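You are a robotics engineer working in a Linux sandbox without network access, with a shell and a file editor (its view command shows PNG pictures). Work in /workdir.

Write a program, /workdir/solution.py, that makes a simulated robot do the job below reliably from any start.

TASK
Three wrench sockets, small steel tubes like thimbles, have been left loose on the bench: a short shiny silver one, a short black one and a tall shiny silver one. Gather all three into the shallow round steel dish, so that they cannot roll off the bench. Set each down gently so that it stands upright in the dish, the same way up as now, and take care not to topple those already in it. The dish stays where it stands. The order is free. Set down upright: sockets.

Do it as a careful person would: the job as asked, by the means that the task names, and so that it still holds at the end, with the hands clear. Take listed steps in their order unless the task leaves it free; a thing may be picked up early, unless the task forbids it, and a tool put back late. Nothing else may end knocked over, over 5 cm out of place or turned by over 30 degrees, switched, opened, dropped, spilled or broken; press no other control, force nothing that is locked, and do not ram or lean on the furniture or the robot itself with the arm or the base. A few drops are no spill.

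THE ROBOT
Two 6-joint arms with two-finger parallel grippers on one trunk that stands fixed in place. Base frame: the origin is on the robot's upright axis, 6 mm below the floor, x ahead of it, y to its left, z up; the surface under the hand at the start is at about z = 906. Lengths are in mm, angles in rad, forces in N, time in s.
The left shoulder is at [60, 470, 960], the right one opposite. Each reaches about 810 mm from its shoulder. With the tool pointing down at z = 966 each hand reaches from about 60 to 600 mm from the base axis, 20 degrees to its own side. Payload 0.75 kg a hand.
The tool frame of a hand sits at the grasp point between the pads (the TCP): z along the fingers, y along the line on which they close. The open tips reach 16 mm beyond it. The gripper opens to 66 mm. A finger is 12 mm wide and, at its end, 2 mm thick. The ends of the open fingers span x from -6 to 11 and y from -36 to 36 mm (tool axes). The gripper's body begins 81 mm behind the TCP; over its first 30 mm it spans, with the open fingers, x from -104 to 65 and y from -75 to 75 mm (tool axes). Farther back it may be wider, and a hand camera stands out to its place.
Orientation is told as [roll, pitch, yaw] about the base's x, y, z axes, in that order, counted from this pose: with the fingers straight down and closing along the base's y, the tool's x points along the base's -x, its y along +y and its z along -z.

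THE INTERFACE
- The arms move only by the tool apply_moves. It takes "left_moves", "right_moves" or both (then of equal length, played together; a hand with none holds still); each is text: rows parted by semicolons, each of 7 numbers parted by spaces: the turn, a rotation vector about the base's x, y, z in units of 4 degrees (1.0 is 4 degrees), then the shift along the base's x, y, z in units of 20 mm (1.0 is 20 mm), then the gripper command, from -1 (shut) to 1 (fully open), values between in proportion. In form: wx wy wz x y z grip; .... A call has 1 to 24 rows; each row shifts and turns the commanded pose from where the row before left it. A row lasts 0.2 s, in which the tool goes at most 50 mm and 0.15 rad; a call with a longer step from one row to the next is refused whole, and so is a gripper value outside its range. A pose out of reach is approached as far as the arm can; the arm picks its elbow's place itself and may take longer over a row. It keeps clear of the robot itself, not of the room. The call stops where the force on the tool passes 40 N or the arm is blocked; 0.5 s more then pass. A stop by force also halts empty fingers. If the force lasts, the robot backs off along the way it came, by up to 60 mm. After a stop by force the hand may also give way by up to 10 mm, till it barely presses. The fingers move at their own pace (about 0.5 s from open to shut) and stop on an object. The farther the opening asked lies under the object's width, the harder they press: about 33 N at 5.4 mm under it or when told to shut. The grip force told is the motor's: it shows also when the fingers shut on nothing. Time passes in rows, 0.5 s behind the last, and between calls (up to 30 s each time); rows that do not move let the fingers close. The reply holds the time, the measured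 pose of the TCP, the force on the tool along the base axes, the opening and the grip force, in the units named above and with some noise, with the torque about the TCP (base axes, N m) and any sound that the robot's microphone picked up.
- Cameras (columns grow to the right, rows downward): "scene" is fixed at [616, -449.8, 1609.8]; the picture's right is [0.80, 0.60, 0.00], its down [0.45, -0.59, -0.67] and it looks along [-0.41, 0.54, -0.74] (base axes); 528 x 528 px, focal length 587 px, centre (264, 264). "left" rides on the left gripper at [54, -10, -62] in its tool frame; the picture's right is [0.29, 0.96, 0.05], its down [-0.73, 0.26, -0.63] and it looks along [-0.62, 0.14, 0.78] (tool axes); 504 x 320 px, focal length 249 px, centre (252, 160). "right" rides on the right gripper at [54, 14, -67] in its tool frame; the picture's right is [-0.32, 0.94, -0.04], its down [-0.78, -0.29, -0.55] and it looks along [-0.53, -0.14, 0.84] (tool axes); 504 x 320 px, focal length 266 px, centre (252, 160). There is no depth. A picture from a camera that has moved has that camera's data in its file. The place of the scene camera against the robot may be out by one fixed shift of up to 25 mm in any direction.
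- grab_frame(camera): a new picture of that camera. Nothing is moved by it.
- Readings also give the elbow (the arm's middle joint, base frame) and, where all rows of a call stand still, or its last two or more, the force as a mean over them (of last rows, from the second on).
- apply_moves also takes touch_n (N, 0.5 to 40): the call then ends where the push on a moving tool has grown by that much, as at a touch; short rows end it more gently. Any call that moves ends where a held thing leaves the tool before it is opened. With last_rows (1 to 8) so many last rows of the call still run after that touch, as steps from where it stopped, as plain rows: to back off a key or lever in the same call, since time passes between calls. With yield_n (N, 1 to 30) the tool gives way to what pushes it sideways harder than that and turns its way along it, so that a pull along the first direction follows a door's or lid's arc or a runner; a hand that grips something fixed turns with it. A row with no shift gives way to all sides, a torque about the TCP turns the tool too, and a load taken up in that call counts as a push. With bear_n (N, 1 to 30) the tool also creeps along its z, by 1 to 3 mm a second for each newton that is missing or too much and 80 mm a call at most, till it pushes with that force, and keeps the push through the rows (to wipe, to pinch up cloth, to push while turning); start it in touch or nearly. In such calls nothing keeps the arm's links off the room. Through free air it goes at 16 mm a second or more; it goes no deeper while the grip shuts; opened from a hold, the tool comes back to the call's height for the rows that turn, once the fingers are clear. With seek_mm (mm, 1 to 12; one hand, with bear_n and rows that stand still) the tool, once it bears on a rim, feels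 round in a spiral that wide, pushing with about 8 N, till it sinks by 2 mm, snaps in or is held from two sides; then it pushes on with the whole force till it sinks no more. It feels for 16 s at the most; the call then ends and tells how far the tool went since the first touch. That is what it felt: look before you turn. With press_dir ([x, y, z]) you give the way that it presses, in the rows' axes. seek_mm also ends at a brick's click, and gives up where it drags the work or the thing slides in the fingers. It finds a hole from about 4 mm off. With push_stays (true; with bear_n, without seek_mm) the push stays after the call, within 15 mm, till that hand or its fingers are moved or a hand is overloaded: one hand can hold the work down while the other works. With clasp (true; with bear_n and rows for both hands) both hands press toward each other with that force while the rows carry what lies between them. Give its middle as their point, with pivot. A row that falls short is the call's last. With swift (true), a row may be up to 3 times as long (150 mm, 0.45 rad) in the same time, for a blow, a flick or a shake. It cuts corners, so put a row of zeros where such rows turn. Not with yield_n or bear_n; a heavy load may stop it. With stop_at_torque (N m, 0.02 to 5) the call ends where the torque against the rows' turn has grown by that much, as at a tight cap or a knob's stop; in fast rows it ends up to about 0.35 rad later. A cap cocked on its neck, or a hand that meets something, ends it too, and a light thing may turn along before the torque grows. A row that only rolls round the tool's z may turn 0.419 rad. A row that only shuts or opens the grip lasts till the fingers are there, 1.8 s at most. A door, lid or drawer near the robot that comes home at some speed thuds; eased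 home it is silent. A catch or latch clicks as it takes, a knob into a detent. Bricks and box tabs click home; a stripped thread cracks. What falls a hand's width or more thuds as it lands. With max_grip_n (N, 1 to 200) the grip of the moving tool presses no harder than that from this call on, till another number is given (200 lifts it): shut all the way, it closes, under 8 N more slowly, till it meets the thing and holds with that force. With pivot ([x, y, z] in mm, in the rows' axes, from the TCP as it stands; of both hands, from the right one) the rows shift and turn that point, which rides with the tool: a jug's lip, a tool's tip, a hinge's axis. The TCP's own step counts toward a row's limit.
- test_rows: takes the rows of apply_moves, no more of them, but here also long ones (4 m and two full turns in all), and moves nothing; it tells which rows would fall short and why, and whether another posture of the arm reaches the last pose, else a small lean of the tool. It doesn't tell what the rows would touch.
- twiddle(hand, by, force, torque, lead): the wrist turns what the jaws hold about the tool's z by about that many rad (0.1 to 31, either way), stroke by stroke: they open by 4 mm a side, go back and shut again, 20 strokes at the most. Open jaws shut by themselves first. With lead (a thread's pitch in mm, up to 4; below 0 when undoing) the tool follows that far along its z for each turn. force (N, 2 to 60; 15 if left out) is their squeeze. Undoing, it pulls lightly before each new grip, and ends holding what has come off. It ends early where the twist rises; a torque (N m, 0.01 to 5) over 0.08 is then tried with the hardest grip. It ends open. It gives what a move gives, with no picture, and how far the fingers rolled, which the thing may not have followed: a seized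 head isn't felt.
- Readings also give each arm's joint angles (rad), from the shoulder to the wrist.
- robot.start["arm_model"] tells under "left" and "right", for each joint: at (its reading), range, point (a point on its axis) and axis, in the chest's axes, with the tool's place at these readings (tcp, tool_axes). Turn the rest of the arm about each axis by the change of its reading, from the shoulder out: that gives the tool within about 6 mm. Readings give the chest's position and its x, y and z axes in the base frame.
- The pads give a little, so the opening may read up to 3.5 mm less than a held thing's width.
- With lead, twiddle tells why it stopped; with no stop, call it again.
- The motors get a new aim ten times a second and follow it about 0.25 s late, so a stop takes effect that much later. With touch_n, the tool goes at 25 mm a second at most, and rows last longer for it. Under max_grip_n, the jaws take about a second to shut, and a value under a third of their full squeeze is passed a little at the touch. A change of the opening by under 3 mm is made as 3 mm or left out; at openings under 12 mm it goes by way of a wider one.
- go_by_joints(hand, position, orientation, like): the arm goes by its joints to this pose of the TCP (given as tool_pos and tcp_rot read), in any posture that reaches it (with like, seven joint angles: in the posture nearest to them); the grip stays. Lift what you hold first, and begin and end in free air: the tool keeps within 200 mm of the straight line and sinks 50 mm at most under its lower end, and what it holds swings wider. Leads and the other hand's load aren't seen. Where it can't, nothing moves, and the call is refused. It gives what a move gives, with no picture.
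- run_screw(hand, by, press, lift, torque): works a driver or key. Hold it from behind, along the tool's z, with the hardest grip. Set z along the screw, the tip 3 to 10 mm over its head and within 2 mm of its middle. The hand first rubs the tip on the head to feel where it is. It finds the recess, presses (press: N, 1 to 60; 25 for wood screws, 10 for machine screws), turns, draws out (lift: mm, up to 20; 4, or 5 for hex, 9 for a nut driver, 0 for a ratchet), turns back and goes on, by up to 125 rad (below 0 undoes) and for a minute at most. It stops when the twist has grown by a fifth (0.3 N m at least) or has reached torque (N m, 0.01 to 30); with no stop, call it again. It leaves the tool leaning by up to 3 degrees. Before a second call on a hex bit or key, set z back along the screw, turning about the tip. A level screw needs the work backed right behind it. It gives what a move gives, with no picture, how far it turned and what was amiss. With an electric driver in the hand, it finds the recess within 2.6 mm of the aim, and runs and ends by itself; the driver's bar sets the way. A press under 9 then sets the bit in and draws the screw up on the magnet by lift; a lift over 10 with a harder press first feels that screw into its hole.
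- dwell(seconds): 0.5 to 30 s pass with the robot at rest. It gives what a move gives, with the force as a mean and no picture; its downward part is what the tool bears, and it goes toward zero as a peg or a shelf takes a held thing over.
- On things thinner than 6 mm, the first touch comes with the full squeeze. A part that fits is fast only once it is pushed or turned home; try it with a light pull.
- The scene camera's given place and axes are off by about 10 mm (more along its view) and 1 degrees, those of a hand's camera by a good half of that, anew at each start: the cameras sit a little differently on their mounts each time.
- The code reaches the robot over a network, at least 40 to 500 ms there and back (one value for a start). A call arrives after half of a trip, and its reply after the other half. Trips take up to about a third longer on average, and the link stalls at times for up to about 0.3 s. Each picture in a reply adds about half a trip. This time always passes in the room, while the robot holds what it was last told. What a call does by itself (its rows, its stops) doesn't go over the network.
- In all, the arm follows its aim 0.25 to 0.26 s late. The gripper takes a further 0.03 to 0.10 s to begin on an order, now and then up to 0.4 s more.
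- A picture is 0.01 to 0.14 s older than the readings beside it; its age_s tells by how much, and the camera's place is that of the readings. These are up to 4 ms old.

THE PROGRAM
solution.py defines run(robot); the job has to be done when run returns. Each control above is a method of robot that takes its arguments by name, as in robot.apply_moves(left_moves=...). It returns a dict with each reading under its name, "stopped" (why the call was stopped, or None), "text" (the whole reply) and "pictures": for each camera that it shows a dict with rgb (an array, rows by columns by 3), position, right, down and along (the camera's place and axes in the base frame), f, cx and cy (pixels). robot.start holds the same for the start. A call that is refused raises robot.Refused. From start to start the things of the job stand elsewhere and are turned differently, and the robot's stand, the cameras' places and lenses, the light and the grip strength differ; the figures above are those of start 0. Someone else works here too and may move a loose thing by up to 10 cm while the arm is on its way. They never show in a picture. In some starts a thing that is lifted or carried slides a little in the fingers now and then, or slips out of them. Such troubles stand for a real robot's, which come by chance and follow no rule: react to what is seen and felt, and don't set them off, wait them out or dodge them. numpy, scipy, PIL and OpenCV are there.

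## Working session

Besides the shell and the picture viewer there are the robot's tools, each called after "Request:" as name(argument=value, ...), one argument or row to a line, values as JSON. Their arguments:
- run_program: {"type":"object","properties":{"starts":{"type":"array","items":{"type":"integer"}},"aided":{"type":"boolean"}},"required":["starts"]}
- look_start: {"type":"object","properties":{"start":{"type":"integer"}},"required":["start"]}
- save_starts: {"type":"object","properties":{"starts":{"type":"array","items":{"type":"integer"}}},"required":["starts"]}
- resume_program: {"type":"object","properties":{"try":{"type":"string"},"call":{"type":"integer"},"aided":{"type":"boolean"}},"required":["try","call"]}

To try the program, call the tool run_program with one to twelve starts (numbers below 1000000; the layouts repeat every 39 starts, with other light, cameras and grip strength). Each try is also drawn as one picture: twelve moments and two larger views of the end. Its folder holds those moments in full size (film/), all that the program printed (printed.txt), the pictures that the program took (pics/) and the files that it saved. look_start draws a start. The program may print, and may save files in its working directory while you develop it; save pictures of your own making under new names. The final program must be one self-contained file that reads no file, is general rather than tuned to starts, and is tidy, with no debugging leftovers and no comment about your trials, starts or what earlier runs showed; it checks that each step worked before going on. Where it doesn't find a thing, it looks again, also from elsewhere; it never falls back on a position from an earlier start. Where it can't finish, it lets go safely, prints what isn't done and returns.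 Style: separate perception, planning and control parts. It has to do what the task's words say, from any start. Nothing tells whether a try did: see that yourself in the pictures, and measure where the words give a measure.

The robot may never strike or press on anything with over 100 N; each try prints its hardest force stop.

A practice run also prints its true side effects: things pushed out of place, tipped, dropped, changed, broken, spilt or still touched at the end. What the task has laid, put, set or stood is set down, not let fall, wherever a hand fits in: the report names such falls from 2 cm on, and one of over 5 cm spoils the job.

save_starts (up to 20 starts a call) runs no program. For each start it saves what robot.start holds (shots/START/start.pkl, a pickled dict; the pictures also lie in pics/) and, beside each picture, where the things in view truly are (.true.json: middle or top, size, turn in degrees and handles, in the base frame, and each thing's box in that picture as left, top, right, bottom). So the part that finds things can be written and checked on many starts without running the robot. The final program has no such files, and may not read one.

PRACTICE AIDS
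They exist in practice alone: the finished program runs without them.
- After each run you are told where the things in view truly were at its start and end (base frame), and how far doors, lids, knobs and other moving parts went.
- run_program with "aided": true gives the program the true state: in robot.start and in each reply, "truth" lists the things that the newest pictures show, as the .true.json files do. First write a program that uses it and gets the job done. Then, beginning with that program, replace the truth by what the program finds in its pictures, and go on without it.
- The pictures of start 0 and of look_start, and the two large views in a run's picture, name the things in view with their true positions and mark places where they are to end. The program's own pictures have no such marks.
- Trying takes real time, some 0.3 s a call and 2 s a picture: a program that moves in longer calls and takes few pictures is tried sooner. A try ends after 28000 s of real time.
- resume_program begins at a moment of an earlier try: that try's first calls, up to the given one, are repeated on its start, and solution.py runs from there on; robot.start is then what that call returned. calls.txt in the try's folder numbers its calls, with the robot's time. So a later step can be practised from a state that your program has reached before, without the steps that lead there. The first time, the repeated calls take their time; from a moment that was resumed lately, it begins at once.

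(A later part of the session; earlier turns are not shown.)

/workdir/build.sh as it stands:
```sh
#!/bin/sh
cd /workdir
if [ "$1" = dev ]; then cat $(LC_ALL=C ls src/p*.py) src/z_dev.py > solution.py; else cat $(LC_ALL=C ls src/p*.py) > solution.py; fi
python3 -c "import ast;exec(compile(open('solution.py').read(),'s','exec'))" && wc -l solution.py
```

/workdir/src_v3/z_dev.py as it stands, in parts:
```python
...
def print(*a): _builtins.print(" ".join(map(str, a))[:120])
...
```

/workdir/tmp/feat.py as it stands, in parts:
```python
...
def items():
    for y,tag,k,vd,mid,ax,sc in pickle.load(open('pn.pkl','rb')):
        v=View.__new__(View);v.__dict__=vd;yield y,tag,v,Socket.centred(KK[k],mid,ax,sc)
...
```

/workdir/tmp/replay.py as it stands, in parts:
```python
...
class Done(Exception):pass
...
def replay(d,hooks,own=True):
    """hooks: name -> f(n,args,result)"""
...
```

```bash
cd /workdir && cat src/p6*.py; cat tmp/exp_sab.py; cat tmp/deg.py; ls; ls tries | tail -30
```

```text
class Survey:
    """Points the cameras at the bench and keeps what is known of it up to date."""

    def __init__(self, robot, arms, bench):
        self.robot, self.arms, self.bench = robot, arms, bench
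        self.scene_shift = -ROUGH_BENCH_HEIGHT * UP

    def use(self, hand):
        """This hand's arm, with the other one out of its way."""
        self.arms[other_hand(hand)].park()
        return self.arms[hand]

    def nearest_arm(self, point):
        return self.use(min(HANDS, key=lambda hand: level_distance(
            point, self.arms[hand].kinematics.shoulder)))

    def scene_view(self):
        picture = self.robot.grab_frame(camera="scene")["pictures"]["scene"]
        position, axes = camera_pose(picture)
        loads = [arm.held for arm in self.arms.values() if arm.load]
        return View(picture, position + self.scene_shift, axes).without(loads, margin=12)

    def open_view(self):
        """The scene camera's view with both arms out of it."""
        for arm in self.arms.values():
            arm.park()
        return self.scene_view()

    def search_views(self):
        """Views of the whole bench: the scene camera's, then the hands' from place to place."""
        yield self.open_view()
        for side in (1, -1):
            for x, y in ((400, 280), (560, 220), (520, 70), (350, 70)):
                point = np.array([x, side * y, 0.0])
                yield self.nearest_arm(point).look_down(point, 210)

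    def locate_dish(self):
        """Find the dish, measure it from close by, and set the scene camera right by it."""
        dish = next(filter(None, map(find_dish, self.search_views())), None)
        if dish is None:
            raise Setback("the dish is nowhere to be seen")
        rough, sightings = dish, []
        arm = self.nearest_arm(dish.base)
        for height in (170, SAFE_HEIGHT):
            view = arm.look_down(dish.base, height)
            dish = find_dish(view, around(dish.base, 80))
            if dish is None:
                raise Setback("the dish is not where it seemed to be")
            base = view.position + (dish.base - view.position) * rough.radius / dish.radius
            base = arm.learn_tilt(sightings, base)
            arm.bench_height += base[2]
            dish = Dish(base * [1, 1, 0], rough.radius)
        self.scene_shift += dish.base - rough.base
        self.bench.dish = dish

    def inspect(self, near, arm=None):
        """Look from above at a place; tells whether one of the missing sockets is there."""
        arm = arm or self.nearest_arm(near)
        for height, needed in ((160, 0.3), (SAFE_HEIGHT, 0.45)):
            seen = self.bench.identify(arm.look_down(near, height), near)
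            if seen is None or seen.score < needed:
                return False
            if seen.upright and level_distance(seen.middle, near) < 20:
                break
            near = seen.middle
        self.bench.sockets[seen.kind] = seen
        return True

    def leads(self):
        """Where missing sockets were last, then wherever a view of the bench suggests."""
        bench = self.bench
        yield from [bench.last_seen[kind] for kind in bench.missing() if kind in bench.last_seen]
        for view in self.search_views():
            yield from bench.guesses(view)

    def review_dish(self, arm):
        """See from above that the dish is in its place and that all in it still stand."""
        bench = self.bench
        view = arm.look_down(bench.dish.base, 160)
        dish = fit_dish(view.without(bench.sockets.values()), bench.dish, 16)
        if dish.score > 0.5:
            bench.set_dish(dish)
        for socket in bench.gathered():
            if seen := track(view, socket, 12):
                bench.sockets[socket.kind] = bench.grounded(view, seen)
            else:
                bench.lose(socket)
        if dish.score <= 0.5:
            self.locate_dish()

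    def update(self):
        """Find whatever has no known place."""
        bench = self.bench
        if bench.dish is None:
            self.locate_dish()
        if bench.clutter is None:
            view = self.open_view()
            for kind, socket in find_standing(view).items():
                bench.sockets[kind] = bench.grounded(view, socket)
            bench.clutter = find_clutter(view, bench.dish, bench.sockets.values())
        elif bench.loose():
            bench.note(self.scene_view())
        while bench.missing():
            if not any(map(self.inspect, self.leads())):
                break
        if bench.astray():
            view = self.open_view()
            bench.note(view)
            bench.clutter = find_clutter(view, bench.dish, bench.sockets.values())


class Job:
    """Looks, plans and moves one socket at a time till all stand in the dish."""

    def __init__(self, robot):
        self.arms = {hand: Arm(robot, hand) for hand in HANDS}
        self.bench = Bench()
        self.survey = Survey(robot, self.arms, self.bench)

    def sight(self, arm, view, transfer, sightings, reach):
        """Take a socket's place anew from a hand's view, and the hand's errors with it."""
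        bench, kind = self.bench, transfer.socket.kind
        expected = bench.sockets[kind]
        seen = track(view, expected, reach)
        if seen is None:
            arm.kinematics.failed.append(transfer.pick)
            bench.note(view)
            if bench.sockets[kind] is expected:
                bench.lose(expected)
            raise Setback(f"the {kind.name} is not where it was")
        point = arm.learn_tilt(sightings, seen.landmark)
        error = point[2] - expected.landmark[2]
        arm.bench_height += error
        bench.sockets[kind] = replace(seen, top=seen.top + point - error * UP - seen.landmark)
        if bench.note(view, but=kind):
            raise Setback("a socket has been moved")

    def approach(self, arm, transfer):
        """Go down to a transfer's pick pose, steering by the socket as the camera sees it."""
        planned, kind, sightings = transfer.socket, transfer.socket.kind, []
        depth = planned.hull()[:, 2].max() - transfer.pick.position[2]

        def aim(gap):
            """The pick pose, following the socket as last seen, with the pad this far over it."""
            socket = self.bench.sockets[kind]
            shift = socket.middle - planned.middle + (depth + gap) * UP
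            return replace(transfer.pick, position=transfer.pick.position + shift,
                           twist=transfer.pick.twist + np.cross(planned.axis, socket.axis)[2])

        def look(reach=10):
            self.sight(arm, arm.look(), transfer, sightings if planned.upright else [], reach)

        if not planned.upright:
            for height in (190, SAFE_HEIGHT):
                view = arm.look_down(planned.middle, height, side=transfer.pick.twist)
                self.sight(arm, view, transfer, sightings, 26)
        arm.opening = transfer.opening or FULL_OPENING
        arm.hover(aim(0), max(SAFE_HEIGHT, aim(90).position[2]))
        if planned.upright:
            look(26)
        for gap in (55, 30) if transfer.opening else (60, 42):
            arm.move(arm.kinematics.tcp_pose(aim(gap), transfer.pad))
            look()
        if transfer.opening:
            arm.lower(transfer.pad, aim(19 - transfer.pad[2]).position, 2.5)
            look()
        else:
            arm.set_opening(0)
        arm.lower(transfer.pad, aim(-depth).position)
        if planned.upright:
            look()
            arm.lower(transfer.pad, aim(-depth).position, 2.5)
        socket = self.bench.sockets[kind]
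        self.bench.lose(socket)
        return socket

    def nudge(self, arm, transfer):
        """Push a lying socket along; it is then looked for afresh."""
        socket = self.approach(arm, transfer)
        push = transfer.place.position - transfer.pick.position
        end = transfer.place.position + socket.middle - transfer.socket.middle
        arm.sweep(FINGERTIP, end)
        arm.sweep(FINGERTIP, end - 9 * unit(push))
        arm.rise(SAFE_HEIGHT)
        self.bench.lose(transfer.result)

    def pick(self, arm, transfer):
        socket = self.approach(arm, transfer)
        arm.set_opening(0)
        if not arm.grips(socket.kind):
            raise Setback(f"the fingers missed the {socket.kind.name}")
        arm.hold(socket)
        self.check_load(arm)

    @staticmethod
    def check_load(arm):
        """See how the socket sits in the fingers; gives the view with it blanked."""
        view = arm.look()
        arm.hold(track_load(view, arm.held))
        return view.without([arm.held])

    def lift(self, arm):
        """Lift the socket a little and see that it has come along."""
        gripped = arm.load
        arm.rise(arm.tcp[2] + 28)
        self.check_load(arm)
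        if np.linalg.norm(arm.load.top - gripped.top) > gripped.kind.grip_depth:
            raise Setback(f"the {gripped.kind.name} has slid to the fingertips")

    def carry(self, arm, transfer):
        """Bring the socket over its place, no higher than the things on the way demand."""
        bench = self.bench
        if bench.loose():
            bench.note(self.survey.scene_view())
        goal = replace(transfer.place, position=transfer.result.middle)
        goal = arm.kinematics.tcp_pose(goal, arm.load.middle)
        goal.position[2] = carry_height(arm.kinematics, arm.pose, goal, arm.load.hull(), arm.width,
                                        [bench.dish, *bench.sockets.values()])
        arm.rise(goal.position[2])
        arm.move(goal)

    def set_down(self, arm, transfer):
        """Lower the socket by sight, then by touch; let go, and see how it has come to rest."""
        bench, kind, target = self.bench, transfer.result.kind, transfer.result.middle
        into_dish = bench.dish.covers(target)
        slack = 12 + 9 * abs(transfer.place.lean - transfer.pick.lean)
        for gap in (36, slack + 1):
            if into_dish:
                view = self.check_load(arm).without(bench.gathered())
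                dish = fit_dish(view, bench.dish, 14 if gap > 20 else 5)
                if dish.score < 0.42:
                    raise Setback("the dish is not where it was")
                scale = dish.radius / bench.dish.radius
                target = dish.base + (target - bench.dish.base) * [scale, scale, 1]
                bench.set_dish(dish)
            arm.lower(arm.load.middle, target + gap * UP, 1.5 if into_dish else 3)
        arm.touch_down(target[2], slack)
        left = Socket.centred(kind, arm.held.middle, transfer.result.axis)
        bench.lose(left)
        arm.let_go()
        if into_dish and left.upright:
            bench.sockets[kind] = left
            self.survey.review_dish(arm)
        elif not self.survey.inspect(left.middle, arm):
            raise Setback(f"the {kind.name} is not where it was set down")

    def perform(self, transfer):
        """Carry out a transfer; a socket that can't be delivered goes back where it was."""
        arm = self.survey.use(transfer.hand)
        if transfer.opening == 0:
            self.nudge(arm, transfer)
            return
        self.pick(arm, transfer)
        try:
            self.lift(arm)
            self.carry(arm, transfer)
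            self.set_down(arm, transfer)
        except Setback:
            if arm.load and arm.grips(arm.load.kind):
                self.carry(arm, transfer.back())
                self.set_down(arm, transfer.back())
            raise

    def free_hands(self):
        """Set down on the spot whatever is still held, and lift both hands clear."""
        for arm in self.arms.values():
            if arm.load:
                held = arm.held
                self.bench.lose(held)
                gap = held.hull()[:, 2].min() - self.bench.ground(held.middle)
                with contextlib.suppress(Setback):
                    if arm.grips(held.kind):
                        arm.touch_down(held.middle[2] - gap, 25)
                arm.load = None
                arm.ease()
            if arm.opening == 0 and arm.width > 2.5:
                arm.set_opening(release_opening(TALL_SILVER))
            arm.rise(SAFE_HEIGHT)
            arm.opening = FULL_OPENING

    def work(self):
        """Go on till nothing is left to do or nothing more can be done."""
        kinematics = {hand: arm.kinematics for hand, arm in self.arms.items()}
        troubled = False
        for _ in range(MOST_ROUNDS):
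            try:
                self.free_hands()
                if troubled and self.bench.dish:
                    self.survey.review_dish(self.survey.nearest_arm(self.bench.dish.base))
                troubled = False
                self.survey.update()
                transfer = next_transfer(kinematics, self.bench)
                if transfer is None:
                    break
                self.perform(transfer)
            except Setback as setback:
                print(f"Looking again: {setback}.")
                troubled = True

    def finish(self):
        """Take the hands away and tell what isn't done."""
        for step in (self.free_hands, *(arm.park for arm in self.arms.values())):
            try:
                step()
            except Setback as setback:
                print(f"While clearing the hands: {setback}.")
        for kind in self.bench.waiting():
            print(f"Not done: the {kind.name} does not stand in the dish.")


def run(robot):
    job = Job(robot)
    job.work()
    job.finish()


_carry = Job.carry
def _sabotage(self, arm, transfer):
    if not hasattr(self, "rng"):
        self.rng = np.random.default_rng(int(abs(arm.robot.start['left_tool_pos'][0] * 10 + arm.robot.start['right_tool_pos'][1] * 1000)))
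        self.when, self.over = self.rng.integers(3), self.rng.random() < 0.45
    self.when -= 1
    if self.when != -1:
        return _carry(self, arm, transfer)
    if self.over: _carry(self, arm, transfer)
    else: arm.rise(arm.tcp[2] + 22)
    arm.move(replace(arm.pose, roll=self.rng.choice([-1, 1]) * 0.6))
    print("SABOTAGE", arm.load.kind.name[:5], self.over)
    arm.set_opening(arm.width + 9)
Job.carry = _sabotage
from data import *
import warnings; warnings.simplefilter('error')
i,st,T=next(starts())
p=st['pictures']['scene'];pos,ax=camera_pose(p)
def views():
    for name,rgb in (('flat',np.full_like(p['rgb'],120)),('black',0*p['rgb']),('noise',np.random.randint(0,255,p['rgb'].shape).astype(np.uint8))):
        yield name,View({**p,'rgb':rgb},pos-903*UP,ax)
    v=View(p,pos-903*UP,ax);v.tone[:]=np.nan;yield 'hidden',v
    yield 'away',View(p,pos-903*UP,ax*[1,-1,-1])
c=np.array([450.,0,0]);dish=Dish(np.array([520.,60,0]),57.)
for name,v in views():
    b=Bench();b.dish=dish
    tests={'standing':lambda:find_standing(v),'dish':lambda:find_dish(v),'dish2':lambda:find_dish(v,around(c,80)),'fitdish':lambda:fit_dish(v,dish,16).score,
     'clutter':lambda:find_clutter(v,dish,[]).distance(np.zeros((2,3))),
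     'guess':lambda:[b.guesses(v,k) for k in KINDS if name!='noise'],'ident':lambda:[b.identify(v,k,c) for k in KINDS],
     'track':lambda:[track(v,Socket.centred(k,c+16*UP,direction(0.,LYING)),10) for k in KINDS],'load':lambda:track_load(v,Socket.standing(BLACK,c)).top,'note':lambda:b.note(v)}
    for t,f in tests.items():
        try: r=f();print(name,t,str(r)[:60].replace('\n',' '),end=' | ')
        except Exception as e:
            import traceback;print('\n!!',name,t,repr(e)[:100],traceback.extract_tb(e.__traceback__)[-1][1:3])
    print()
build.sh
pics
runs
shots
solution.py
src
src_v1
src_v2
src_v3
start0
tmpls: cannot access 'tries': No such file or directory
```

```bash
cd /workdir/tmp && sed -i "s/\[b.guesses(v,k) for k in KINDS if name!='noise'\]/b.guesses(v) if name!='noise' else 0/; s/\[b.identify(v,k,c) for k in KINDS\]/b.identify(v,c)/" deg.py && python3 deg.py 2>&1 | cut -c1-700; df -h /workdir | tail -1; du -sh ../runs
```

```text
Exception ignored in: <_io.FileIO name='/workdir/shots/0/start.pkl' mode='rb' closefd=True>
Traceback (most recent call last):
  File "/workdir/tmp/data.py", line 11, in starts
    yield i,pickle.load(open(f'/workdir/shots/{i}/start.pkl','rb')),tr(json.load(open(f'/workdir/shots/{i}/pics/000_scene.true.json'))['things'])
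ResourceWarning: unclosed file <_io.BufferedReader name='/workdir/shots/0/start.pkl'>
Exception ignored in: <_io.FileIO name='/workdir/shots/0/pics/000_scene.true.json' mode='rb' closefd=True>
Traceback (most recent call last):
  File "/workdir/tmp/data.py", line 11, in starts
    yield i,pickle.load(open(f'/workdir/shots/{i}/start.pkl','rb')),tr(json.load(open(f'/workdir/shots/{i}/pics/000_scene.true.json'))['things'])
ResourceWarning: unclosed file <_io.TextIOWrapper name='/workdir/shots/0/pics/000_scene.true.json' mode='r' encoding='UTF-8'>
flat standing {} | flat dish None | flat dish2 None | flat fitdish 0.0 | flat clutter [80. 80.] | flat guess [] | flat ident None | flat track [None, None, None] | flat load [450.    0.   34.7] | flat note False | 
black standing {} | black dish None | black dish2 None | black fitdish 0.0 | black clutter [80. 80.] | black guess [] | black ident None | black track [None, None, None] | black load [450.    0.   34.7] | black note False | 
noise standing {} | noise dish Dish(base=array([566.78, -11.61,   0.  ]), radius=np.float64 | noise dish2 Dish(base=array([466.21,   1.44,   0.  ]), radius=np.float64 | noise fitdish 0.8888888888888888 | noise clutter [80. 80.] | noise guess 0 | noise ident None | noise track [None, None, None] | noise load [450.    0.   34.7] | noise note False | 
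hidden standing {} | hidden dish None | hidden dish2 None | hidden fitdish 0.39999999999999997 | hidden clutter [80. 80.] | hidden guess [] | hidden ident None | hidden track [None, None, None] | hidden load [450.    0.   34.7] | hidden note False | 
away standing {} | away dish None | away dish2 None | away fitdish 0.39999999999999997 | away clutter [80. 80.] | away guess [] | away ident None | away track [None, None, None] | away load [450.    0.   34.7] | away note False | 
/dev/vda        252G  8.6G   73G  11% /
5.7G	../runs
```

Request:
run_program(
  starts=[91,93,436,508,156,158],
  aided=true,
)

```text
start 91: the program ran to its end; ended at 285 s after 196 calls; force stops 0; side effects: none; picture: runs/023_start91/film.png
truly, at the start (base frame, mm): 21 mm socket middle [397.0, 286.0, 915.0], turned 173.0 degrees; parts dish middle [502.0, 65.0, 913.0], turned -176.0 degrees; 22 mm impact socket middle [448.0, -122.0, 915.0], turned -168.0 degrees; 24 mm deep socket middle [345.0, 194.0, 929.0], turned 43.0 degrees; rubber mallet middle [570.0, -549.0, 924.0], turned -101.0 degrees
truly, at the end (base frame, mm): 21 mm socket middle [535.0, 57.0, 919.0], turned 160.0 degrees; parts dish middle [502.0, 64.0, 913.0], turned -176.0 degrees; 22 mm impact socket middle [496.0, 92.0, 919.0], turned -162.0 degrees; 24 mm deep socket middle [485.0, 43.0, 933.0], turned 43.0 degrees; rubber mallet middle [570.0, -549.0, 924.0], turned -101.0 degrees
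truly, parts that move: bulb test button slides from 0 (shut) to 4 (open) mm: -0 at the start, -0 to -0 on the way, -0 at the end
Looking again: the black socket is not where it was.

start 93: the program ran to its end; ended at 308 s after 228 calls; force stops 0; side effects: none; picture: runs/023_start93/film.png
truly, at the start (base frame, mm): 21 mm socket middle [512.0, 155.0, 920.0], turned 145.0 degrees; parts dish middle [545.0, -110.0, 918.0], turned -12.0 degrees; 22 mm impact socket middle [517.0, -241.0, 920.0], turned 76.0 degrees; 24 mm deep socket middle [455.0, 89.0, 935.0], turned 6.0 degrees; shop sponge middle [531.0, 845.0, 920.0]; tool battery middle [642.0, -341.0, 935.0], turned -102.0 degrees; tool battery middle [695.0, -219.0, 935.0], turned -96.0 degrees
truly, at the end (base frame, mm): 21 mm socket middle [516.0, -110.0, 924.0], turned 115.0 degrees; parts dish middle [546.0, -109.0, 918.0], turned -12.0 degrees; 22 mm impact socket middle [562.0, -83.0, 924.0], turned 86.0 degrees; 24 mm deep socket middle [561.0, -136.0, 939.0], turned -20.0 degrees; tool battery middle [642.0, -341.0, 935.0], turned -102.0 degrees
truly, parts that move: spark button slides from 0 (shut) to 4 (open) mm: -0 at the start, -0 to -0 on the way, -0 at the end; blast button slides from 0 (shut) to 4 (open) mm: -0 at the start, -0 to -0 on the way, -0 at the end
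Looking again: the tall silver socket is not where it was.

start 436: the program ran to its end; ended at 319 s after 203 calls; force stops 0; side effects: none; picture: runs/023_start436/film.png
truly, at the start (base frame, mm): 21 mm socket middle [380.0, 226.0, 922.0], turned -30.0 degrees; parts dish middle [519.0, 160.0, 920.0], turned -154.0 degrees; 22 mm impact socket middle [512.0, -84.0, 922.0], turned 77.0 degrees; 24 mm deep socket middle [303.0, 77.0, 937.0], turned 9.0 degrees; rubber mallet middle [600.0, -529.0, 932.0], turned -109.0 degrees; radiator cap middle [687.0, 211.0, 912.0], turned -96.0 degrees
truly, at the end (base frame, mm): 21 mm socket middle [492.0, 160.0, 926.0], turned -18.0 degrees; parts dish middle [519.0, 160.0, 920.0], turned -155.0 degrees; 22 mm impact socket middle [535.0, 131.0, 926.0], turned 99.0 degrees; 24 mm deep socket middle [536.0, 184.0, 941.0], turned 38.0 degrees; 68 mm wheel bearing middle [571.0, 714.0, 915.0], turned -62.0 degrees
truly, parts that move: bulb test button slides from 0 (shut) to 4 (open) mm: -0 at the start, -0 to -0 on the way, -0 at the end; spark button slides from 0 (shut) to 4 (open) mm: -0 at the start, -0 to -0 on the way, -0 at the end
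Looking again: the black socket is not where it was.

start 508: the program ran to its end; ended at 236 s after 166 calls; force stops 0; side effects: none; picture: runs/023_start508/film.png
truly, at the start (base frame, mm): 21 mm socket middle [411.0, 109.0, 919.0], turned -162.0 degrees; parts dish middle [536.0, 71.0, 917.0], turned -7.0 degrees; 22 mm impact socket middle [408.0, -20.0, 919.0], turned 176.0 degrees; 24 mm deep socket middle [365.0, 35.0, 933.0], turned -98.0 degrees
truly, at the end (base frame, mm): 21 mm socket middle [569.0, 64.0, 923.0], turned -161.0 degrees; parts dish middle [536.0, 71.0, 917.0], turned -7.0 degrees; 22 mm impact socket middle [531.0, 100.0, 923.0], turned 173.0 degrees; 24 mm deep socket middle [515.0, 51.0, 937.0], turned -97.0 degrees
Looking again: the short silver socket is not where it was.

start 156: the program ran to its end; ended at 235 s after 205 calls; force stops 0; side effects: none; picture: runs/023_start156/film.png
truly, at the start (base frame, mm): 21 mm socket middle [414.0, 198.0, 923.0], turned 100.0 degrees; parts dish middle [501.0, -56.0, 923.0], turned 171.0 degrees; 22 mm impact socket middle [416.0, -191.0, 924.0], turned -158.0 degrees; 24 mm deep socket middle [311.0, 95.0, 938.0], turned 83.0 degrees
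truly, at the end (base frame, mm): 21 mm socket middle [497.0, -86.0, 928.0], turned 64.0 degrees; parts dish middle [501.0, -56.0, 923.0], turned 171.0 degrees; 22 mm impact socket middle [539.0, -53.0, 928.0], turned -165.0 degrees; 24 mm deep socket middle [475.0, -35.0, 943.0], turned 50.0 degrees
truly, parts that move: vent button slides from 0 (shut) to 4 (open) mm: -0 at the start, -0 to -0 on the way, -0 at the end; bulb test button slides from 0 (shut) to 4 (open) mm: -0 at the start, -0 to -0 on the way, -0 at the end
Looking again: the short silver socket is not where it was.

start 158: the program ran to its end; ended at 223 s after 143 calls; force stops 0; side effects: none; picture: runs/023_start158/film.png
truly, at the start (base frame, mm): 21 mm socket middle [428.0, 317.0, 914.0], turned 125.0 degrees; parts dish middle [442.0, 177.0, 913.0], turned -96.0 degrees; 22 mm impact socket middle [418.0, -81.0, 914.0], turned -153.0 degrees; 24 mm deep socket middle [316.0, 99.0, 929.0], turned 12.0 degrees; tail lamp bulb middle [745.0, 376.0, 921.0], turned -65.0 degrees; radiator cap middle [682.0, 141.0, 904.0], turned -132.0 degrees; tail lamp bulb middle [768.0, 289.0, 921.0], turned -147.0 degrees
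truly, at the end (base frame, mm): 21 mm socket middle [474.0, 192.0, 918.0], turned 154.0 degrees; parts dish middle [442.0, 177.0, 913.0], turned -96.0 degrees; 22 mm impact socket middle [433.0, 145.0, 918.0], turned 174.0 degrees; 24 mm deep socket middle [422.0, 201.0, 933.0], turned 21.0 degrees; rubber mallet middle [578.0, -539.0, 924.0], turned -126.0 degrees
```

```bash
cd /workdir && ./build.sh dev && cat tmp/exp_sab.py >> solution.py && cp -r src src_v4
```

```text
1900 solution.py
```

Request:
run_program(
  starts=[157,159,160,161,162,163,164,165],
  aided=true,
)

```text
start 157: the program ran to its end; ended at 375 s after 301 calls; force stops 0; side effects: none; picture: runs/024_start157/film.png
truly, at the start (base frame, mm): 21 mm socket middle [411.0, 108.0, 919.0], turned -162.0 degrees; parts dish middle [536.0, 71.0, 917.0], turned -7.0 degrees; 22 mm impact socket middle [408.0, -21.0, 919.0], turned 176.0 degrees; 24 mm deep socket middle [365.0, 35.0, 933.0], turned -98.0 degrees
truly, at the end (base frame, mm): 21 mm socket middle [547.0, 38.0, 923.0], turned 1.0 degrees; parts dish middle [542.0, 69.0, 917.0], turned -6.0 degrees; 22 mm impact socket middle [517.0, 85.0, 923.0], turned 176.0 degrees; 24 mm deep socket middle [569.0, 89.0, 937.0], turned -71.0 degrees; rubber mallet middle [495.0, -606.0, 930.0], turned -60.0 degrees
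Looking again: the short silver socket has left the fingers.
44 short l [454. 105.] (-153 20 0) (-146 20 0) lay
SABOTAGE short False
Looking again: the short silver socket has left the fingers.
78 short l [421.  42.] (-112 10 10) (-115 10 0) lay
122 short l [440. 203.] (64 40 0) (65 -42 0) UP

start 159: the program ran to its end; ended at 472 s after 280 calls; force stops 0; side effects: none; picture: runs/024_start159/film.png
truly, at the start (base frame, mm): 21 mm socket middle [490.0, 291.0, 918.0], turned -63.0 degrees; parts dish middle [578.0, 109.0, 917.0], turned -164.0 degrees; 22 mm impact socket middle [420.0, -33.0, 918.0], turned 106.0 degrees; 24 mm deep socket middle [384.0, 158.0, 933.0], turned -148.0 degrees
truly, at the end (base frame, mm): 21 mm socket middle [611.0, 107.0, 922.0], turned -85.0 degrees; parts dish middle [578.0, 109.0, 917.0], turned -164.0 degrees; 22 mm impact socket middle [555.0, 130.0, 922.0], turned 19.0 degrees; 24 mm deep socket middle [559.0, 80.0, 937.0], turned -148.0 degrees
truly, parts that move: bulb test button slides from 0 (shut) to 4 (open) mm: -0 at the start, -0 to -0 on the way, -0 at the end; vent button slides from 0 (shut) to 4 (open) mm: -0 at the start, -0 to -0 on the way, -0 at the end; cap tester pump turns from 0 (shut) to 32 (open) degrees: -0 at the start, -0 to -0 on the way, -0 at the end
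SABOTAGE black False
Looking again: the black socket has left the fingers.
49 black r [406.  13.] (-120 40 0) (-139 40 0) lay
94 black l [458. -15.] (139 40 0) (61 -42 0) UP

start 160: the program ran to its end; ended at 478 s after 418 calls; force stops 0; side effects: none; picture: runs/024_start160/film.png
truly, at the start (base frame, mm): 21 mm socket middle [402.0, 188.0, 919.0], turned 15.0 degrees; parts dish middle [525.0, 92.0, 917.0], turned 96.0 degrees; 22 mm impact socket middle [390.0, -117.0, 919.0], turned -179.0 degrees; 24 mm deep socket middle [308.0, 84.0, 934.0], turned -85.0 degrees; radiator cap middle [666.0, 13.0, 909.0], turned -76.0 degrees
truly, at the end (base frame, mm): 21 mm socket middle [517.0, 120.0, 923.0], turned 18.0 degrees; parts dish middle [531.0, 94.0, 917.0], turned 95.0 degrees; 22 mm impact socket middle [517.0, 61.0, 923.0], turned 168.0 degrees; 24 mm deep socket middle [562.0, 94.0, 938.0], turned 89.0 degrees
truly, parts that move: vent button slides from 0 (shut) to 4 (open) mm: -0 at the start, -0 to -0 on the way, -0 at the end
SABOTAGE tall  True
Looking again: the tall silver socket has left the fingers.
95 tall  l [564.  94.] (105 28 -23) (144 30 0) lay
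Looking again: the tall silver socket has left the fingers.
140 tall  r [426.  56.] (-134 40 0) (-55 -42 0) UP
Looking again: the tall silver socket has left the fingers.
270 tall  l [443.  24.] (-166 30 0) (-118 30 0) lay
315 tall  l [444. 217.] (61 40 0) (63 -42 0) UP
Looking again: the tall silver socket is not where it was.

start 161: the program ran to its end; ended at 376 s after 242 calls; force stops 0; side effects: none; picture: runs/024_start161/film.png
truly, at the start (base frame, mm): 21 mm socket middle [417.0, 280.0, 910.0], turned 4.0 degrees; parts dish middle [488.0, 61.0, 909.0], turned 12.0 degrees; 22 mm impact socket middle [527.0, -84.0, 910.0], turned 135.0 degrees; 24 mm deep socket middle [303.0, 103.0, 925.0], turned 108.0 degrees
truly, at the end (base frame, mm): 21 mm socket middle [520.0, 53.0, 914.0], turned -11.0 degrees; parts dish middle [488.0, 61.0, 909.0], turned 12.0 degrees; 22 mm impact socket middle [466.0, 43.0, 914.0], turned -58.0 degrees; 24 mm deep socket middle [477.0, 86.0, 929.0], turned 122.0 degrees
SABOTAGE black False
Looking again: the black socket has left the fingers.
99 black r [ 430. -217.] (59 40 0) (61 -42 0) UP

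start 162: the program ran to its end; ended at 742 s after 500 calls; force stops 0; side effects: none; picture: runs/024_start162/film.png
truly, at the start (base frame, mm): 21 mm socket middle [477.0, 210.0, 914.0], turned 3.0 degrees; parts dish middle [520.0, 46.0, 913.0], turned -79.0 degrees; 22 mm impact socket middle [470.0, -101.0, 914.0], turned -80.0 degrees; 24 mm deep socket middle [368.0, 186.0, 929.0], turned -111.0 degrees
truly, at the end (base frame, mm): 21 mm socket middle [431.0, 255.0, 914.0], turned 6.0 degrees; parts dish middle [520.0, 46.0, 913.0], turned -79.0 degrees; 22 mm impact socket middle [470.0, -101.0, 914.0], turned -80.0 degrees; 24 mm deep socket middle [368.0, 186.0, 929.0], turned -111.0 degrees; rubber mallet middle [586.0, -604.0, 924.0], turned -86.0 degrees
SABOTAGE short False
Looking again: the short silver socket has left the fingers.
45 short l [429. 274.] (37 20 0) (-34 20 0) lay
93 short l [484. 266.] (142 40 0) (20 -42 0) UP
Looking again: a socket has been moved.
Looking again: a socket has been moved.
Looking again: a socket has been moved.
Looking again: a socket has been moved.
Looking again: a socket has been moved.
Looking again: a socket has been moved.
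Looking again: a socket has been moved.
Looking again: a socket has been moved.
Looking again: a socket has been moved.
Looking again: a socket has been moved.
Looking again: a socket has been moved.
Looking again: a socket has been moved.
Looking again: a socket has been moved.
Looking again: a socket has been moved.
Looking again: a socket has been moved.
Looking again: a socket has been moved.
Looking again: a socket has been moved.
Looking again: a socket has been moved.
Looking again: a socket has been moved.
Looking again: a socket has been moved.
Looking again: a socket has been moved.
Looking again: a socket has been moved.
Looking again: a socket has been moved.
Looking again: a socket has been moved.
Looking again: a socket has been moved.
Looking again: a socket has been moved.
Looking again: a socket has been moved.
Looking again: a socket has been moved.
Looking again: a socket has been moved.
Looking again: a socket has been moved.
Looking again: a socket has been moved.
Looking again: a socket has been moved.
Looking again: a socket has been moved.
Looking again: a socket has been moved.
Looking again: a socket has been moved.
Looking again: a socket has been moved.
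Looking again: a socket has been moved.
Not done: the short silver socket does not stand in the dish.
Not done: the black socket does not stand in the dish.
Not done: the tall silver socket does not stand in the dish.

start 163: the program ran to its end; ended at 422 s after 318 calls; force stops 0; side effects: none; picture: runs/024_start163/film.png
truly, at the start (base frame, mm): 21 mm socket middle [380.0, 226.0, 922.0], turned -30.0 degrees; parts dish middle [519.0, 160.0, 920.0], turned -154.0 degrees; 22 mm impact socket middle [512.0, -85.0, 922.0], turned 77.0 degrees; 24 mm deep socket middle [303.0, 77.0, 937.0], turned 9.0 degrees; radiator cap middle [687.0, 211.0, 912.0], turned -97.0 degrees
truly, at the end (base frame, mm): 21 mm socket middle [492.0, 161.0, 926.0], turned 18.0 degrees; parts dish middle [519.0, 159.0, 920.0], turned -154.0 degrees; 22 mm impact socket middle [535.0, 131.0, 926.0], turned 138.0 degrees; 24 mm deep socket middle [536.0, 182.0, 941.0], turned 36.0 degrees
truly, parts that move: bulb test button slides from 0 (shut) to 4 (open) mm: -0 at the start, -0 to -0 on the way, -0 at the end; vent button slides from 0 (shut) to 4 (open) mm: -0 at the start, -0 to -0 on the way, -0 at the end; spark button slides from 0 (shut) to 4 (open) mm: -0 at the start, -0 to -0 on the way, -0 at the end
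SABOTAGE short False
Looking again: the short silver socket has left the fingers.
54 short l [451. 220.] (-165 20 0) (-119 20 0) lay
104 short l [405. 260.] (64 40 0) (62 -42 0) UP

start 164: the program ran to its end; ended at 430 s after 288 calls; force stops 3, the hardest at 40 N; side effects: none; picture: runs/024_start164/film.png
truly, at the start (base frame, mm): 21 mm socket middle [483.0, 193.0, 914.0], turned 66.0 degrees; parts dish middle [549.0, 79.0, 914.0], turned 177.0 degrees; 22 mm impact socket middle [436.0, -86.0, 914.0], turned 31.0 degrees; 24 mm deep socket middle [353.0, 31.0, 929.0], turned -11.0 degrees; radiator cap middle [676.0, 197.0, 904.0], turned -42.0 degrees
truly, at the end (base frame, mm): 21 mm socket middle [524.0, 92.0, 919.0], turned 84.0 degrees; parts dish middle [549.0, 79.0, 914.0], turned 177.0 degrees; 22 mm impact socket middle [583.0, 85.0, 919.0], turned 99.0 degrees; 24 mm deep socket middle [551.0, 47.0, 933.0], turned -6.0 degrees
truly, parts that move: vent button slides from 0 (shut) to 4 (open) mm: -0 at the start, -0 to -0 on the way, -0 at the end
Looking again: the short silver socket is not where it was.
Looking again: the left arm was stopped (stopped in row 3 (left hand): the force on the tool passed its limit at 40 N (t
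114 black r [ 533. -185.] (-77 39 13) (-78 -42 0) UP

start 165: the program ran to its end; ended at 236 s after 191 calls; force stops 0; side effects: none; picture: runs/024_start165/film.png
truly, at the start (base frame, mm): 21 mm socket middle [509.0, 165.0, 914.0], turned -122.0 degrees; parts dish middle [501.0, 46.0, 913.0], turned -62.0 degrees; 22 mm impact socket middle [403.0, -215.0, 914.0], turned 8.0 degrees; 24 mm deep socket middle [348.0, 62.0, 929.0], turned -176.0 degrees; tool battery middle [646.0, -264.0, 929.0], turned -72.0 degrees
truly, at the end (base frame, mm): 21 mm socket middle [483.0, 74.0, 918.0], turned -114.0 degrees; parts dish middle [500.0, 46.0, 913.0], turned -63.0 degrees; 22 mm impact socket middle [478.0, 20.0, 918.0], turned -38.0 degrees; 24 mm deep socket middle [532.0, 47.0, 933.0], turned -156.0 degrees; rubber mallet middle [480.0, -600.0, 925.0], turned -120.0 degrees; tool battery middle [646.0, -264.0, 929.0], turned -72.0 degrees
SABOTAGE black True
Looking again: the black socket has left the fingers.
Looking again: the short silver socket is not where it was.
```

```bash
cd /workdir/tmp && cat replay.py; cat pics.py; cat lg.py; python3 lg.py 024_start162 130 160
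```

```text
from lg import *
class Done(Exception):pass
class Fake:
    class Refused(Exception):pass
    def __init__(s,L):s.L=L;s.start=L[0][3];s.n=0;s.log=[]
    def __getattr__(s,name):
        def call(**kw):
            s.n+=1
            if s.n>=len(s.L) or s.L[s.n][0]!=name:raise Done(s.n)
            if 'refused' in s.L[s.n][3]: raise s.Refused()
            return s.L[s.n][3]
        return call
def replay(d,hooks,own=True):
    """hooks: name -> f(n,args,result)"""
    G={'__name__':'data'};exec(open(glob.glob(f'/workdir/runs/*{d}/solution.py')[0] if own else '/workdir/solution.py').read(),G);r=Fake(load(d));import data;data._keep_rgb(G['View'])
    for k,h in hooks.items():
        holder,attr=(G[k.split('.')[0]],k.split('.')[1]) if '.' in k else (None,k)
        def mk(f,h):
            def w(*a,**kw): x=f(*a,**kw);h(r.n,a,x);return x
            return w
        if holder: setattr(holder,attr,mk(getattr(holder,attr),h))
        else: G[k]=mk(G[k],h)
    G['print']=lambda *a:None
    try:G['_job_run'](r)
    except (Done,Fake.Refused) as e:print('ended',e,len(r.L))
from lg import *
ims=[]
for a in sys.argv[1:]:
    d,ns=a.split(':');L=load(d)
    for n in map(int,ns.split(',')):
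        r=L[n][3];im=list(r['pictures'].values())[0]['rgb'][:,:,::-1].copy()
        if im.shape[0]>400: im=im[190:510,12:516].copy()
        cv2.putText(im,f'{d} {n}',(3,14),0,0.5,(0,255,255),1);ims.append(im)
mont(ims,3,'v.png')
from data import *
def load(d): return pickle.load(open(glob.glob(f'/workdir/runs/*{d}/log.pkl')[0],'rb'))
def dump(d,a=0,b=999,pat=''):
    L=load(d);T={}
    for n,(name,st,kw,r) in enumerate(L):
        if r.get('truth'): 
            T2=tr(r['truth']);ch={k:o for k,o in T2.items() if k not in T or np.abs(np.subtract(o['centre'],T[k]['centre'])).max()>0.9 or abs(o.get('tilt',0)-T[k].get('tilt',0))>0.9};T.update(T2)
        else: ch={}
        if not(a<=n<=b) or pat not in st:continue
        st=st.replace('step>','').replace('>play','').replace('>send','').replace('_loud>perform>','').replace('>follow','')
        if name=='apply_moves':
            h=[k for k in kw if 'moves' in k][0][:-6];rows=np.array([x.split() for x in kw[h+'_moves'].split(';')],float)
            if 'refused' in r: print(n,st,r);continue
            print(n,st,h[0],f"t{r['time_s']:.0f} n{len(rows)} d",np.round(rows[:,3:6].sum(0)*20,1),'p',np.round(np.subtract(r[h+'_tool_pos'],[0,0,903]),1),'F',np.round(r[h+'_ft_force']).astype(int),'w',r[h+'_gripper_width'],(r['stopped'] or '')[10:70],[l for l in r['text'].split('\n') if 'sound' in l.lower() or 'heard' in l.lower()] or '')
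        else: print(n,st,kw.get('camera'),' '.join(f"{k}:{np.subtract(o['centre'],[0,0,903])} t{o.get('tilt')}" for k,o in ch.items()))
if __name__=='__main__': dump(sys.argv[1],*[int(x) for x in sys.argv[2:4]],*sys.argv[4:])
130 set_down>touch_down>shift>move>call l t183 n1 d [-0.   0.  -2.5] p [420.4 259.6  27. ] F [ 2 -2  6] w 31.3  
131 set_down>touch_down>shift>move>call l t184 n1 d [-0.   0.  -2.5] p [420.3 259.7  25.3] F [ 1 -2  6] w 31.3  
132 set_down>touch_down>shift>move>call l t185 n1 d [-0.   0.  -2.5] p [420.8 259.4  24.9] F [ 0 -3  8] w 31.3  
133 set_down>touch_down>shift>move>call l t186 n1 d [-0.   0.  -2.5] p [421.4 258.9  24.3] F [ 1 -2  9] w 31.3  
134 set_down>touch_down>shift>move>call l t187 n1 d [-0.   0.  -2.5] p [422.4 258.6  23.7] F [ 0 -2 11] w 31.3  
135 set_down>let_go>ease>shift>move>call l t188 n1 d [ 0.7 -0.6 16.7] p [421.1 258.2  24.5] F [12 -9 -1] w 31.3  
136 set_down>let_go>set_opening>call l t189 n2 d [0. 0. 0.] p [420.6 258.2  24.5] F [13 -6 -3] w 43.2  
137 set_down>let_go>rise>move>call l t190 n2 d [-0.9  0.7 39. ] p [416.9 261.9  55.7] F [  1   3 -10] w 43.2  
138 set_down>let_go>rise>move>call l t192 n3 d [-1.9  1.5 63.7] p [417.1 261.5 119.1] F [ 1  1 -9] w 43.2  
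139 set_down>inspect>look_down>hover>move>call l t197 n24 d [ 3.7 -2.4 37.5] p [424.7 256.9 160.8] F [15 -6  7] w 65.9  
140 set_down>inspect>look_down>hover>move>call l t199 n7 d [ 0.5 -0.3  5.1] p [425.2 257.2 167.3] F [16 -4  5] w 65.9  
141 set_down>inspect>look_down>look left 
142 update>scene_view scene 
143 pick>approach>hover>move>call l t203 n3 d [ 12.7   5.6 -41.2] p [435.7 261.6 126.2] F [15 -5  2] w 58.0  
144 pick>approach>look>look left 
145 pick>approach>move>call l t205 n2 d [  2.6   6.7 -48.2] p [436.3 268.6  91. ] F [ 2 -1  7] w 58.0  
146 pick>approach>look>look left 
147 free_hands>rise>move>call l t206 n2 d [-2.6  0.9 49.6] p [433.8 270.2 122.1] F [ 0 -1 -9] w 58.0  
148 review_dish>look_down>hover>move>call l t210 n15 d [  65.6 -201.1   24. ] p [500.5  72.4 153.8] F [-21  15 -10] w 65.9  
149 review_dish>look_down>look left 
150 update>scene_view scene 
151 pick>approach>hover>move>call l t216 n14 d [-66.9 195.   -6.9] p [435.6 262.8 144.9] F [14 -5  4] w 58.0  
152 pick>approach>look>look left 
153 pick>approach>move>call l t218 n2 d [  2.9   4.8 -68.2] p [434.9 268.7  88.5] F [ 2 -1  7] w 58.0  
154 pick>approach>look>look left 
155 free_hands>rise>move>call l t219 n2 d [-2.6  0.9 52.4] p [431.9 270.8 122.6] F [ 0 -2 -9] w 58.0  
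156 review_dish>look_down>hover>move>call l t223 n15 d [  66.9 -199.1   24.1] p [500.8  73.5 156.1] F [-21  16 -10] w 65.9  
157 review_dish>look_down>look left 
158 update>scene_view scene 
159 pick>approach>hover>move>call l t229 n14 d [-67.2 192.   -8.7] p [435.1 261.3 144.5] F [14 -6  4] w 58.0  
160 pick>approach>look>look left 
```

```bash
cd /workdir/tmp && cat > r162.py <<'E'
from replay import *
def h(n,a,x):
    if n<175 and (x or n>135): print(n,x,{k.name[:5]:(s.top.round(),round(s.score,2)) for k,s in a[0].sockets.items()})
    if n>=175: raise Done(n)
replay('024_start162',{'Bench.note':h})
E
python3 r162.py; python3 pics.py 024_start162:144,146,150
```

```text
142 False {'black': (array([ 471., -107.,   35.]), np.float64(0.92)), 'tall ': (array([368., 175.,  64.]), np.float64(0.99)), 'short': (array([436., 263.,  34.]), np.float32(0.97))}
144 False {'black': (array([ 471., -107.,   35.]), np.float64(0.92)), 'tall ': (array([368., 175.,  64.]), np.float64(0.99)), 'short': (array([438., 267.,  34.]), np.float32(1.0))}
146 True {'black': (array([ 471., -107.,   35.]), np.float64(0.92)), 'tall ': (array([385., 202.,  64.]), np.float64(0.9)), 'short': (array([437., 266.,  34.]), np.float32(0.99))}
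150 True {'black': (array([ 471., -107.,   35.]), np.float64(0.92)), 'tall ': (array([368., 175.,  64.]), np.float64(1.0)), 'short': (array([437., 266.,  34.]), np.float32(0.99))}
152 False {'black': (array([ 471., -107.,   35.]), np.float64(0.92)), 'tall ': (array([368., 175.,  64.]), np.float64(1.0)), 'short': (array([437., 267.,  34.]), np.float32(1.0))}
154 True {'black': (array([ 471., -107.,   35.]), np.float64(0.92)), 'tall ': (array([384., 200.,  64.]), np.float64(0.96)), 'short': (array([437., 264.,  34.]), np.float32(1.0))}
158 True {'black': (array([ 471., -107.,   35.]), np.float64(0.92)), 'tall ': (array([368., 175.,  64.]), np.float64(1.0)), 'short': (array([437., 264.,  34.]), np.float32(1.0))}
160 False {'black': (array([ 471., -107.,   35.]), np.float64(0.92)), 'tall ': (array([368., 175.,  64.]), np.float64(1.0)), 'short': (array([436., 263.,  34.]), np.float32(0.97))}
162 False {'black': (array([ 471., -107.,   35.]), np.float64(0.92)), 'tall ': (array([368., 175.,  64.]), np.float64(1.0)), 'short': (array([436., 264.,  34.]), np.float32(1.0))}
164 True {'black': (array([ 471., -107.,   35.]), np.float64(0.92)), 'tall ': (array([384., 200.,  64.]), np.float64(0.93)), 'short': (array([437., 265.,  34.]), np.float32(0.99))}
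168 True {'black': (array([ 471., -107.,   35.]), np.float64(0.92)), 'tall ': (array([368., 175.,  64.]), np.float64(1.0)), 'short': (array([437., 265.,  34.]), np.float32(0.99))}
170 False {'black': (array([ 471., -107.,   35.]), np.float64(0.92)), 'tall ': (array([368., 175.,  64.]), np.float64(1.0)), 'short': (array([437., 265.,  34.]), np.float32(1.0))}
172 False {'black': (array([ 471., -107.,   35.]), np.float64(0.92)), 'tall ': (array([368., 175.,  64.]), np.float64(1.0)), 'short': (array([437., 264.,  34.]), np.float32(1.0))}
174 True {'black': (array([ 471., -107.,   35.]), np.float64(0.92)), 'tall ': (array([384., 199.,  64.]), np.float64(0.91)), 'short': (array([437., 264.,  34.]), np.float32(0.98))}
ended 178 501
```

View /workdir/tmp/v.png

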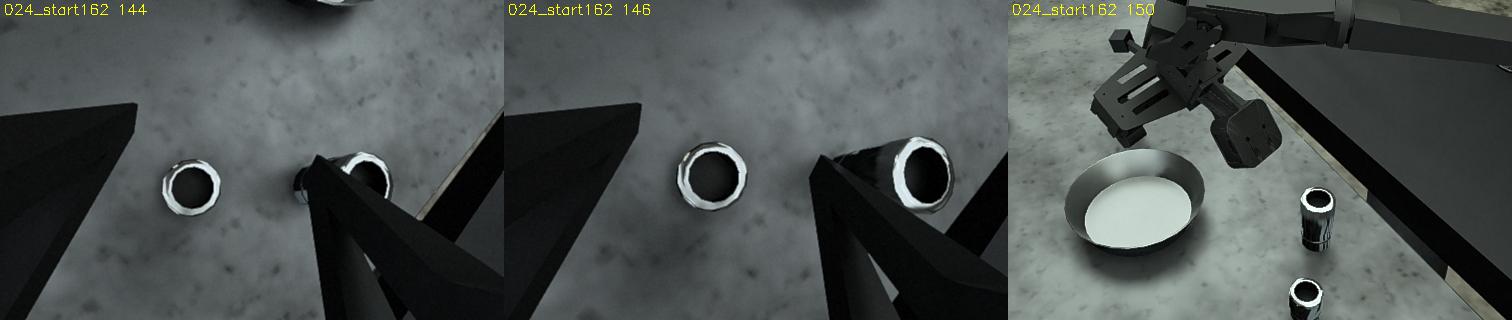

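```bash
cd /workdir/tmp && python3 lg.py 024_start164 0 999 | grep -n "force on" | cut -c1-220; python3 lg.py 024_start164 78 114 | cut -c1-200
```

```text
94:93 _sabotage>carry>move>call l t146 n12 d [117.1 130.8  -1.2] p [445.4 -73.5  84.5] F [-23  26  -8] w 30.4  row 4 (left hand): the force on the tool passed its limit a 
97:96 _sabotage>move>call l t150 n9 d [  1.2  -1.  -13.1] p [440.4 -67.2 116.9] F [-22  23 -11] w 30.4  row 3 (left hand): the force on the tool passed its limit a 
98:97 free_hands>touch_down>shift>move>call l t151 n1 d [-3.6  4.2 22.3] p [438.7 -65.3 117.4] F [-21  23 -11] w 30.4  row 1 (left hand): the force on the tool passed its limit a 
78 pick>approach>lower>shift>move>call l t131 n1 d [-0.3 -0.1 -7.9] p [438.2 -80.9  54.3] F [ 12 -12   6] w 58.9  
79 pick>approach>lower>shift>move>call l t132 n1 d [-0.   0.6  5.7] p [438.  -81.3  54.4] F [  8 -10   3] w 58.9  
80 pick>approach>lower>shift>move>call l t133 n1 d [0.1 1.1 9.6] p [437.2 -79.9  45.1] F [ 25 -29   1] w 58.9  
81 pick>approach>look>look left 
82 pick>approach>lower>shift>move>call l t135 n1 d [  1.   -0.4 -35.4] p [436.9 -81.4  36.2] F [ 9 -9  6] w 58.9  
83 pick>approach>lower>shift>move>call l t136 n1 d [  1.4   1.4 -13.3] p [437.5 -81.   27.3] F [ 4 -6  6] w 58.9  
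84 pick>approach>lower>shift>move>call l t137 n1 d [ 0.8  0.9 -5.3] p [438.9 -79.1  22.3] F [-1  0  5] w 58.9  
85 pick>approach>look>look left 
86 pick>set_opening>call l t139 n2 d [0. 0. 0.] p [439.6 -79.3  19.9] F [-16  16   0] w 30.4  
87 pick>check_load>look left 
88 lift>rise>move>call l t141 n2 d [-0.1  0.1 58.9] p [439.3 -76.6  39.8] F [ -2   1 -11] w 30.4  
89 lift>rise>move>call l t142 n1 d [-0.1 -2.4 11.1] p [440.6 -78.   51.2] F [ 6 -6 -6] w 30.4  
90 lift>check_load>look left 
91 _sabotage>carry>scene_view scene 
92 _sabotage>carry>rise>move>call l t144 n2 d [-0.4  0.5 19.3] p [441.5 -78.9  76.6] F [-3  5 -9] w 30.4  
93 _sabotage>carry>move>call l t146 n12 d [117.1 130.8  -1.2] p [445.4 -73.5  84.5] F [-23  26  -8] w 30.4  row 4 (left hand): the force on the tool passed its limit a 
94 _sabotage>rise>move>call l t147 n2 d [-6.8  7.9 49.9] p [440.5 -69.7 101. ] F [ -1   1 -11] w 30.4  
95 _sabotage>rise>move>call l t148 n1 d [-0.5  2.5  8.4] p [440.7 -68.7 114.8] F [ 19 -21   1] w 30.4  
96 _sabotage>move>call l t150 n9 d [  1.2  -1.  -13.1] p [440.4 -67.2 116.9] F [-22  23 -11] w 30.4  row 3 (left hand): the force on the tool passed its limit a 
97 free_hands>touch_down>shift>move>call l t151 n1 d [-3.6  4.2 22.3] p [438.7 -65.3 117.4] F [-21  23 -11] w 30.4  row 1 (left hand): the force on the tool passed its limit a 
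98 free_hands>ease>shift>move>call l t152 n2 d [-6.8  8.  27.5] p [436.2 -61.5 121.9] F [ 25 -28   6] w 30.4  
99 free_hands>set_opening>call l t154 n2 d [0. 0. 0.] p [435.3 -61.9 123.5] F [ 13 -15   0] w 47.6  ['heard: thud']
100 review_dish>look_down>hover>move>call l t156 n8 d [ 73.3 169.5  32.7] p [508.6 108.4 165.4] F [ 0 -1 -8] w 65.5  
101 review_dish>look_down>look left 
102 update>scene_view scene 
103 update>inspect>nearest_arm>use>park>move>call l t162 n18 d [-215.   335.1   31.2] p [294.6 445.4 220.4] F [11 -1  7] w 65.5  
104 update>inspect>look_down>hover>move>call r t166 n16 d [156.5 376.8 -74.5] p [447.2 -73.4 144.6] F [-13 -13  -5] w 65.9  
105 update>inspect>look_down>look right 
106 update>leads>search_views>open_view>park>move>call r t171 n17 d [-159.  -373.6   76.4] p [ 290.6 -443.2  224. ] F [10  2  6] w 65.9  
107 update>leads>search_views>open_view>scene_view scene 
108 update>inspect>look_down>hover>move>call r t178 n16 d [253.7 258.9 -74.9] p [ 541.1 -188.3  145. ] F [-20 -10  -8] w 65.9  
109 update>inspect>look_down>look right 
110 update>inspect>look_down>hover>move>call r t180 n3 d [-10.4   1.2  -6.8] p [ 534.  -185.6  121.6] F [22  9  4] w 65.9  
111 update>inspect>look_down>look right 
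112 update>open_view>park>move>call r t185 n15 d [-242.1 -259.8   76.8] p [ 293.9 -443.5  219.8] F [10  2  7] w 65.9  
113 update>open_view>scene_view scene 
114 pick>approach>look_down>hover>move>call r t193 n16 d [246.2 258.6 -40.8] p [ 536.3 -187.3  176.8] F [-6 -2  1] w 65.9  
```

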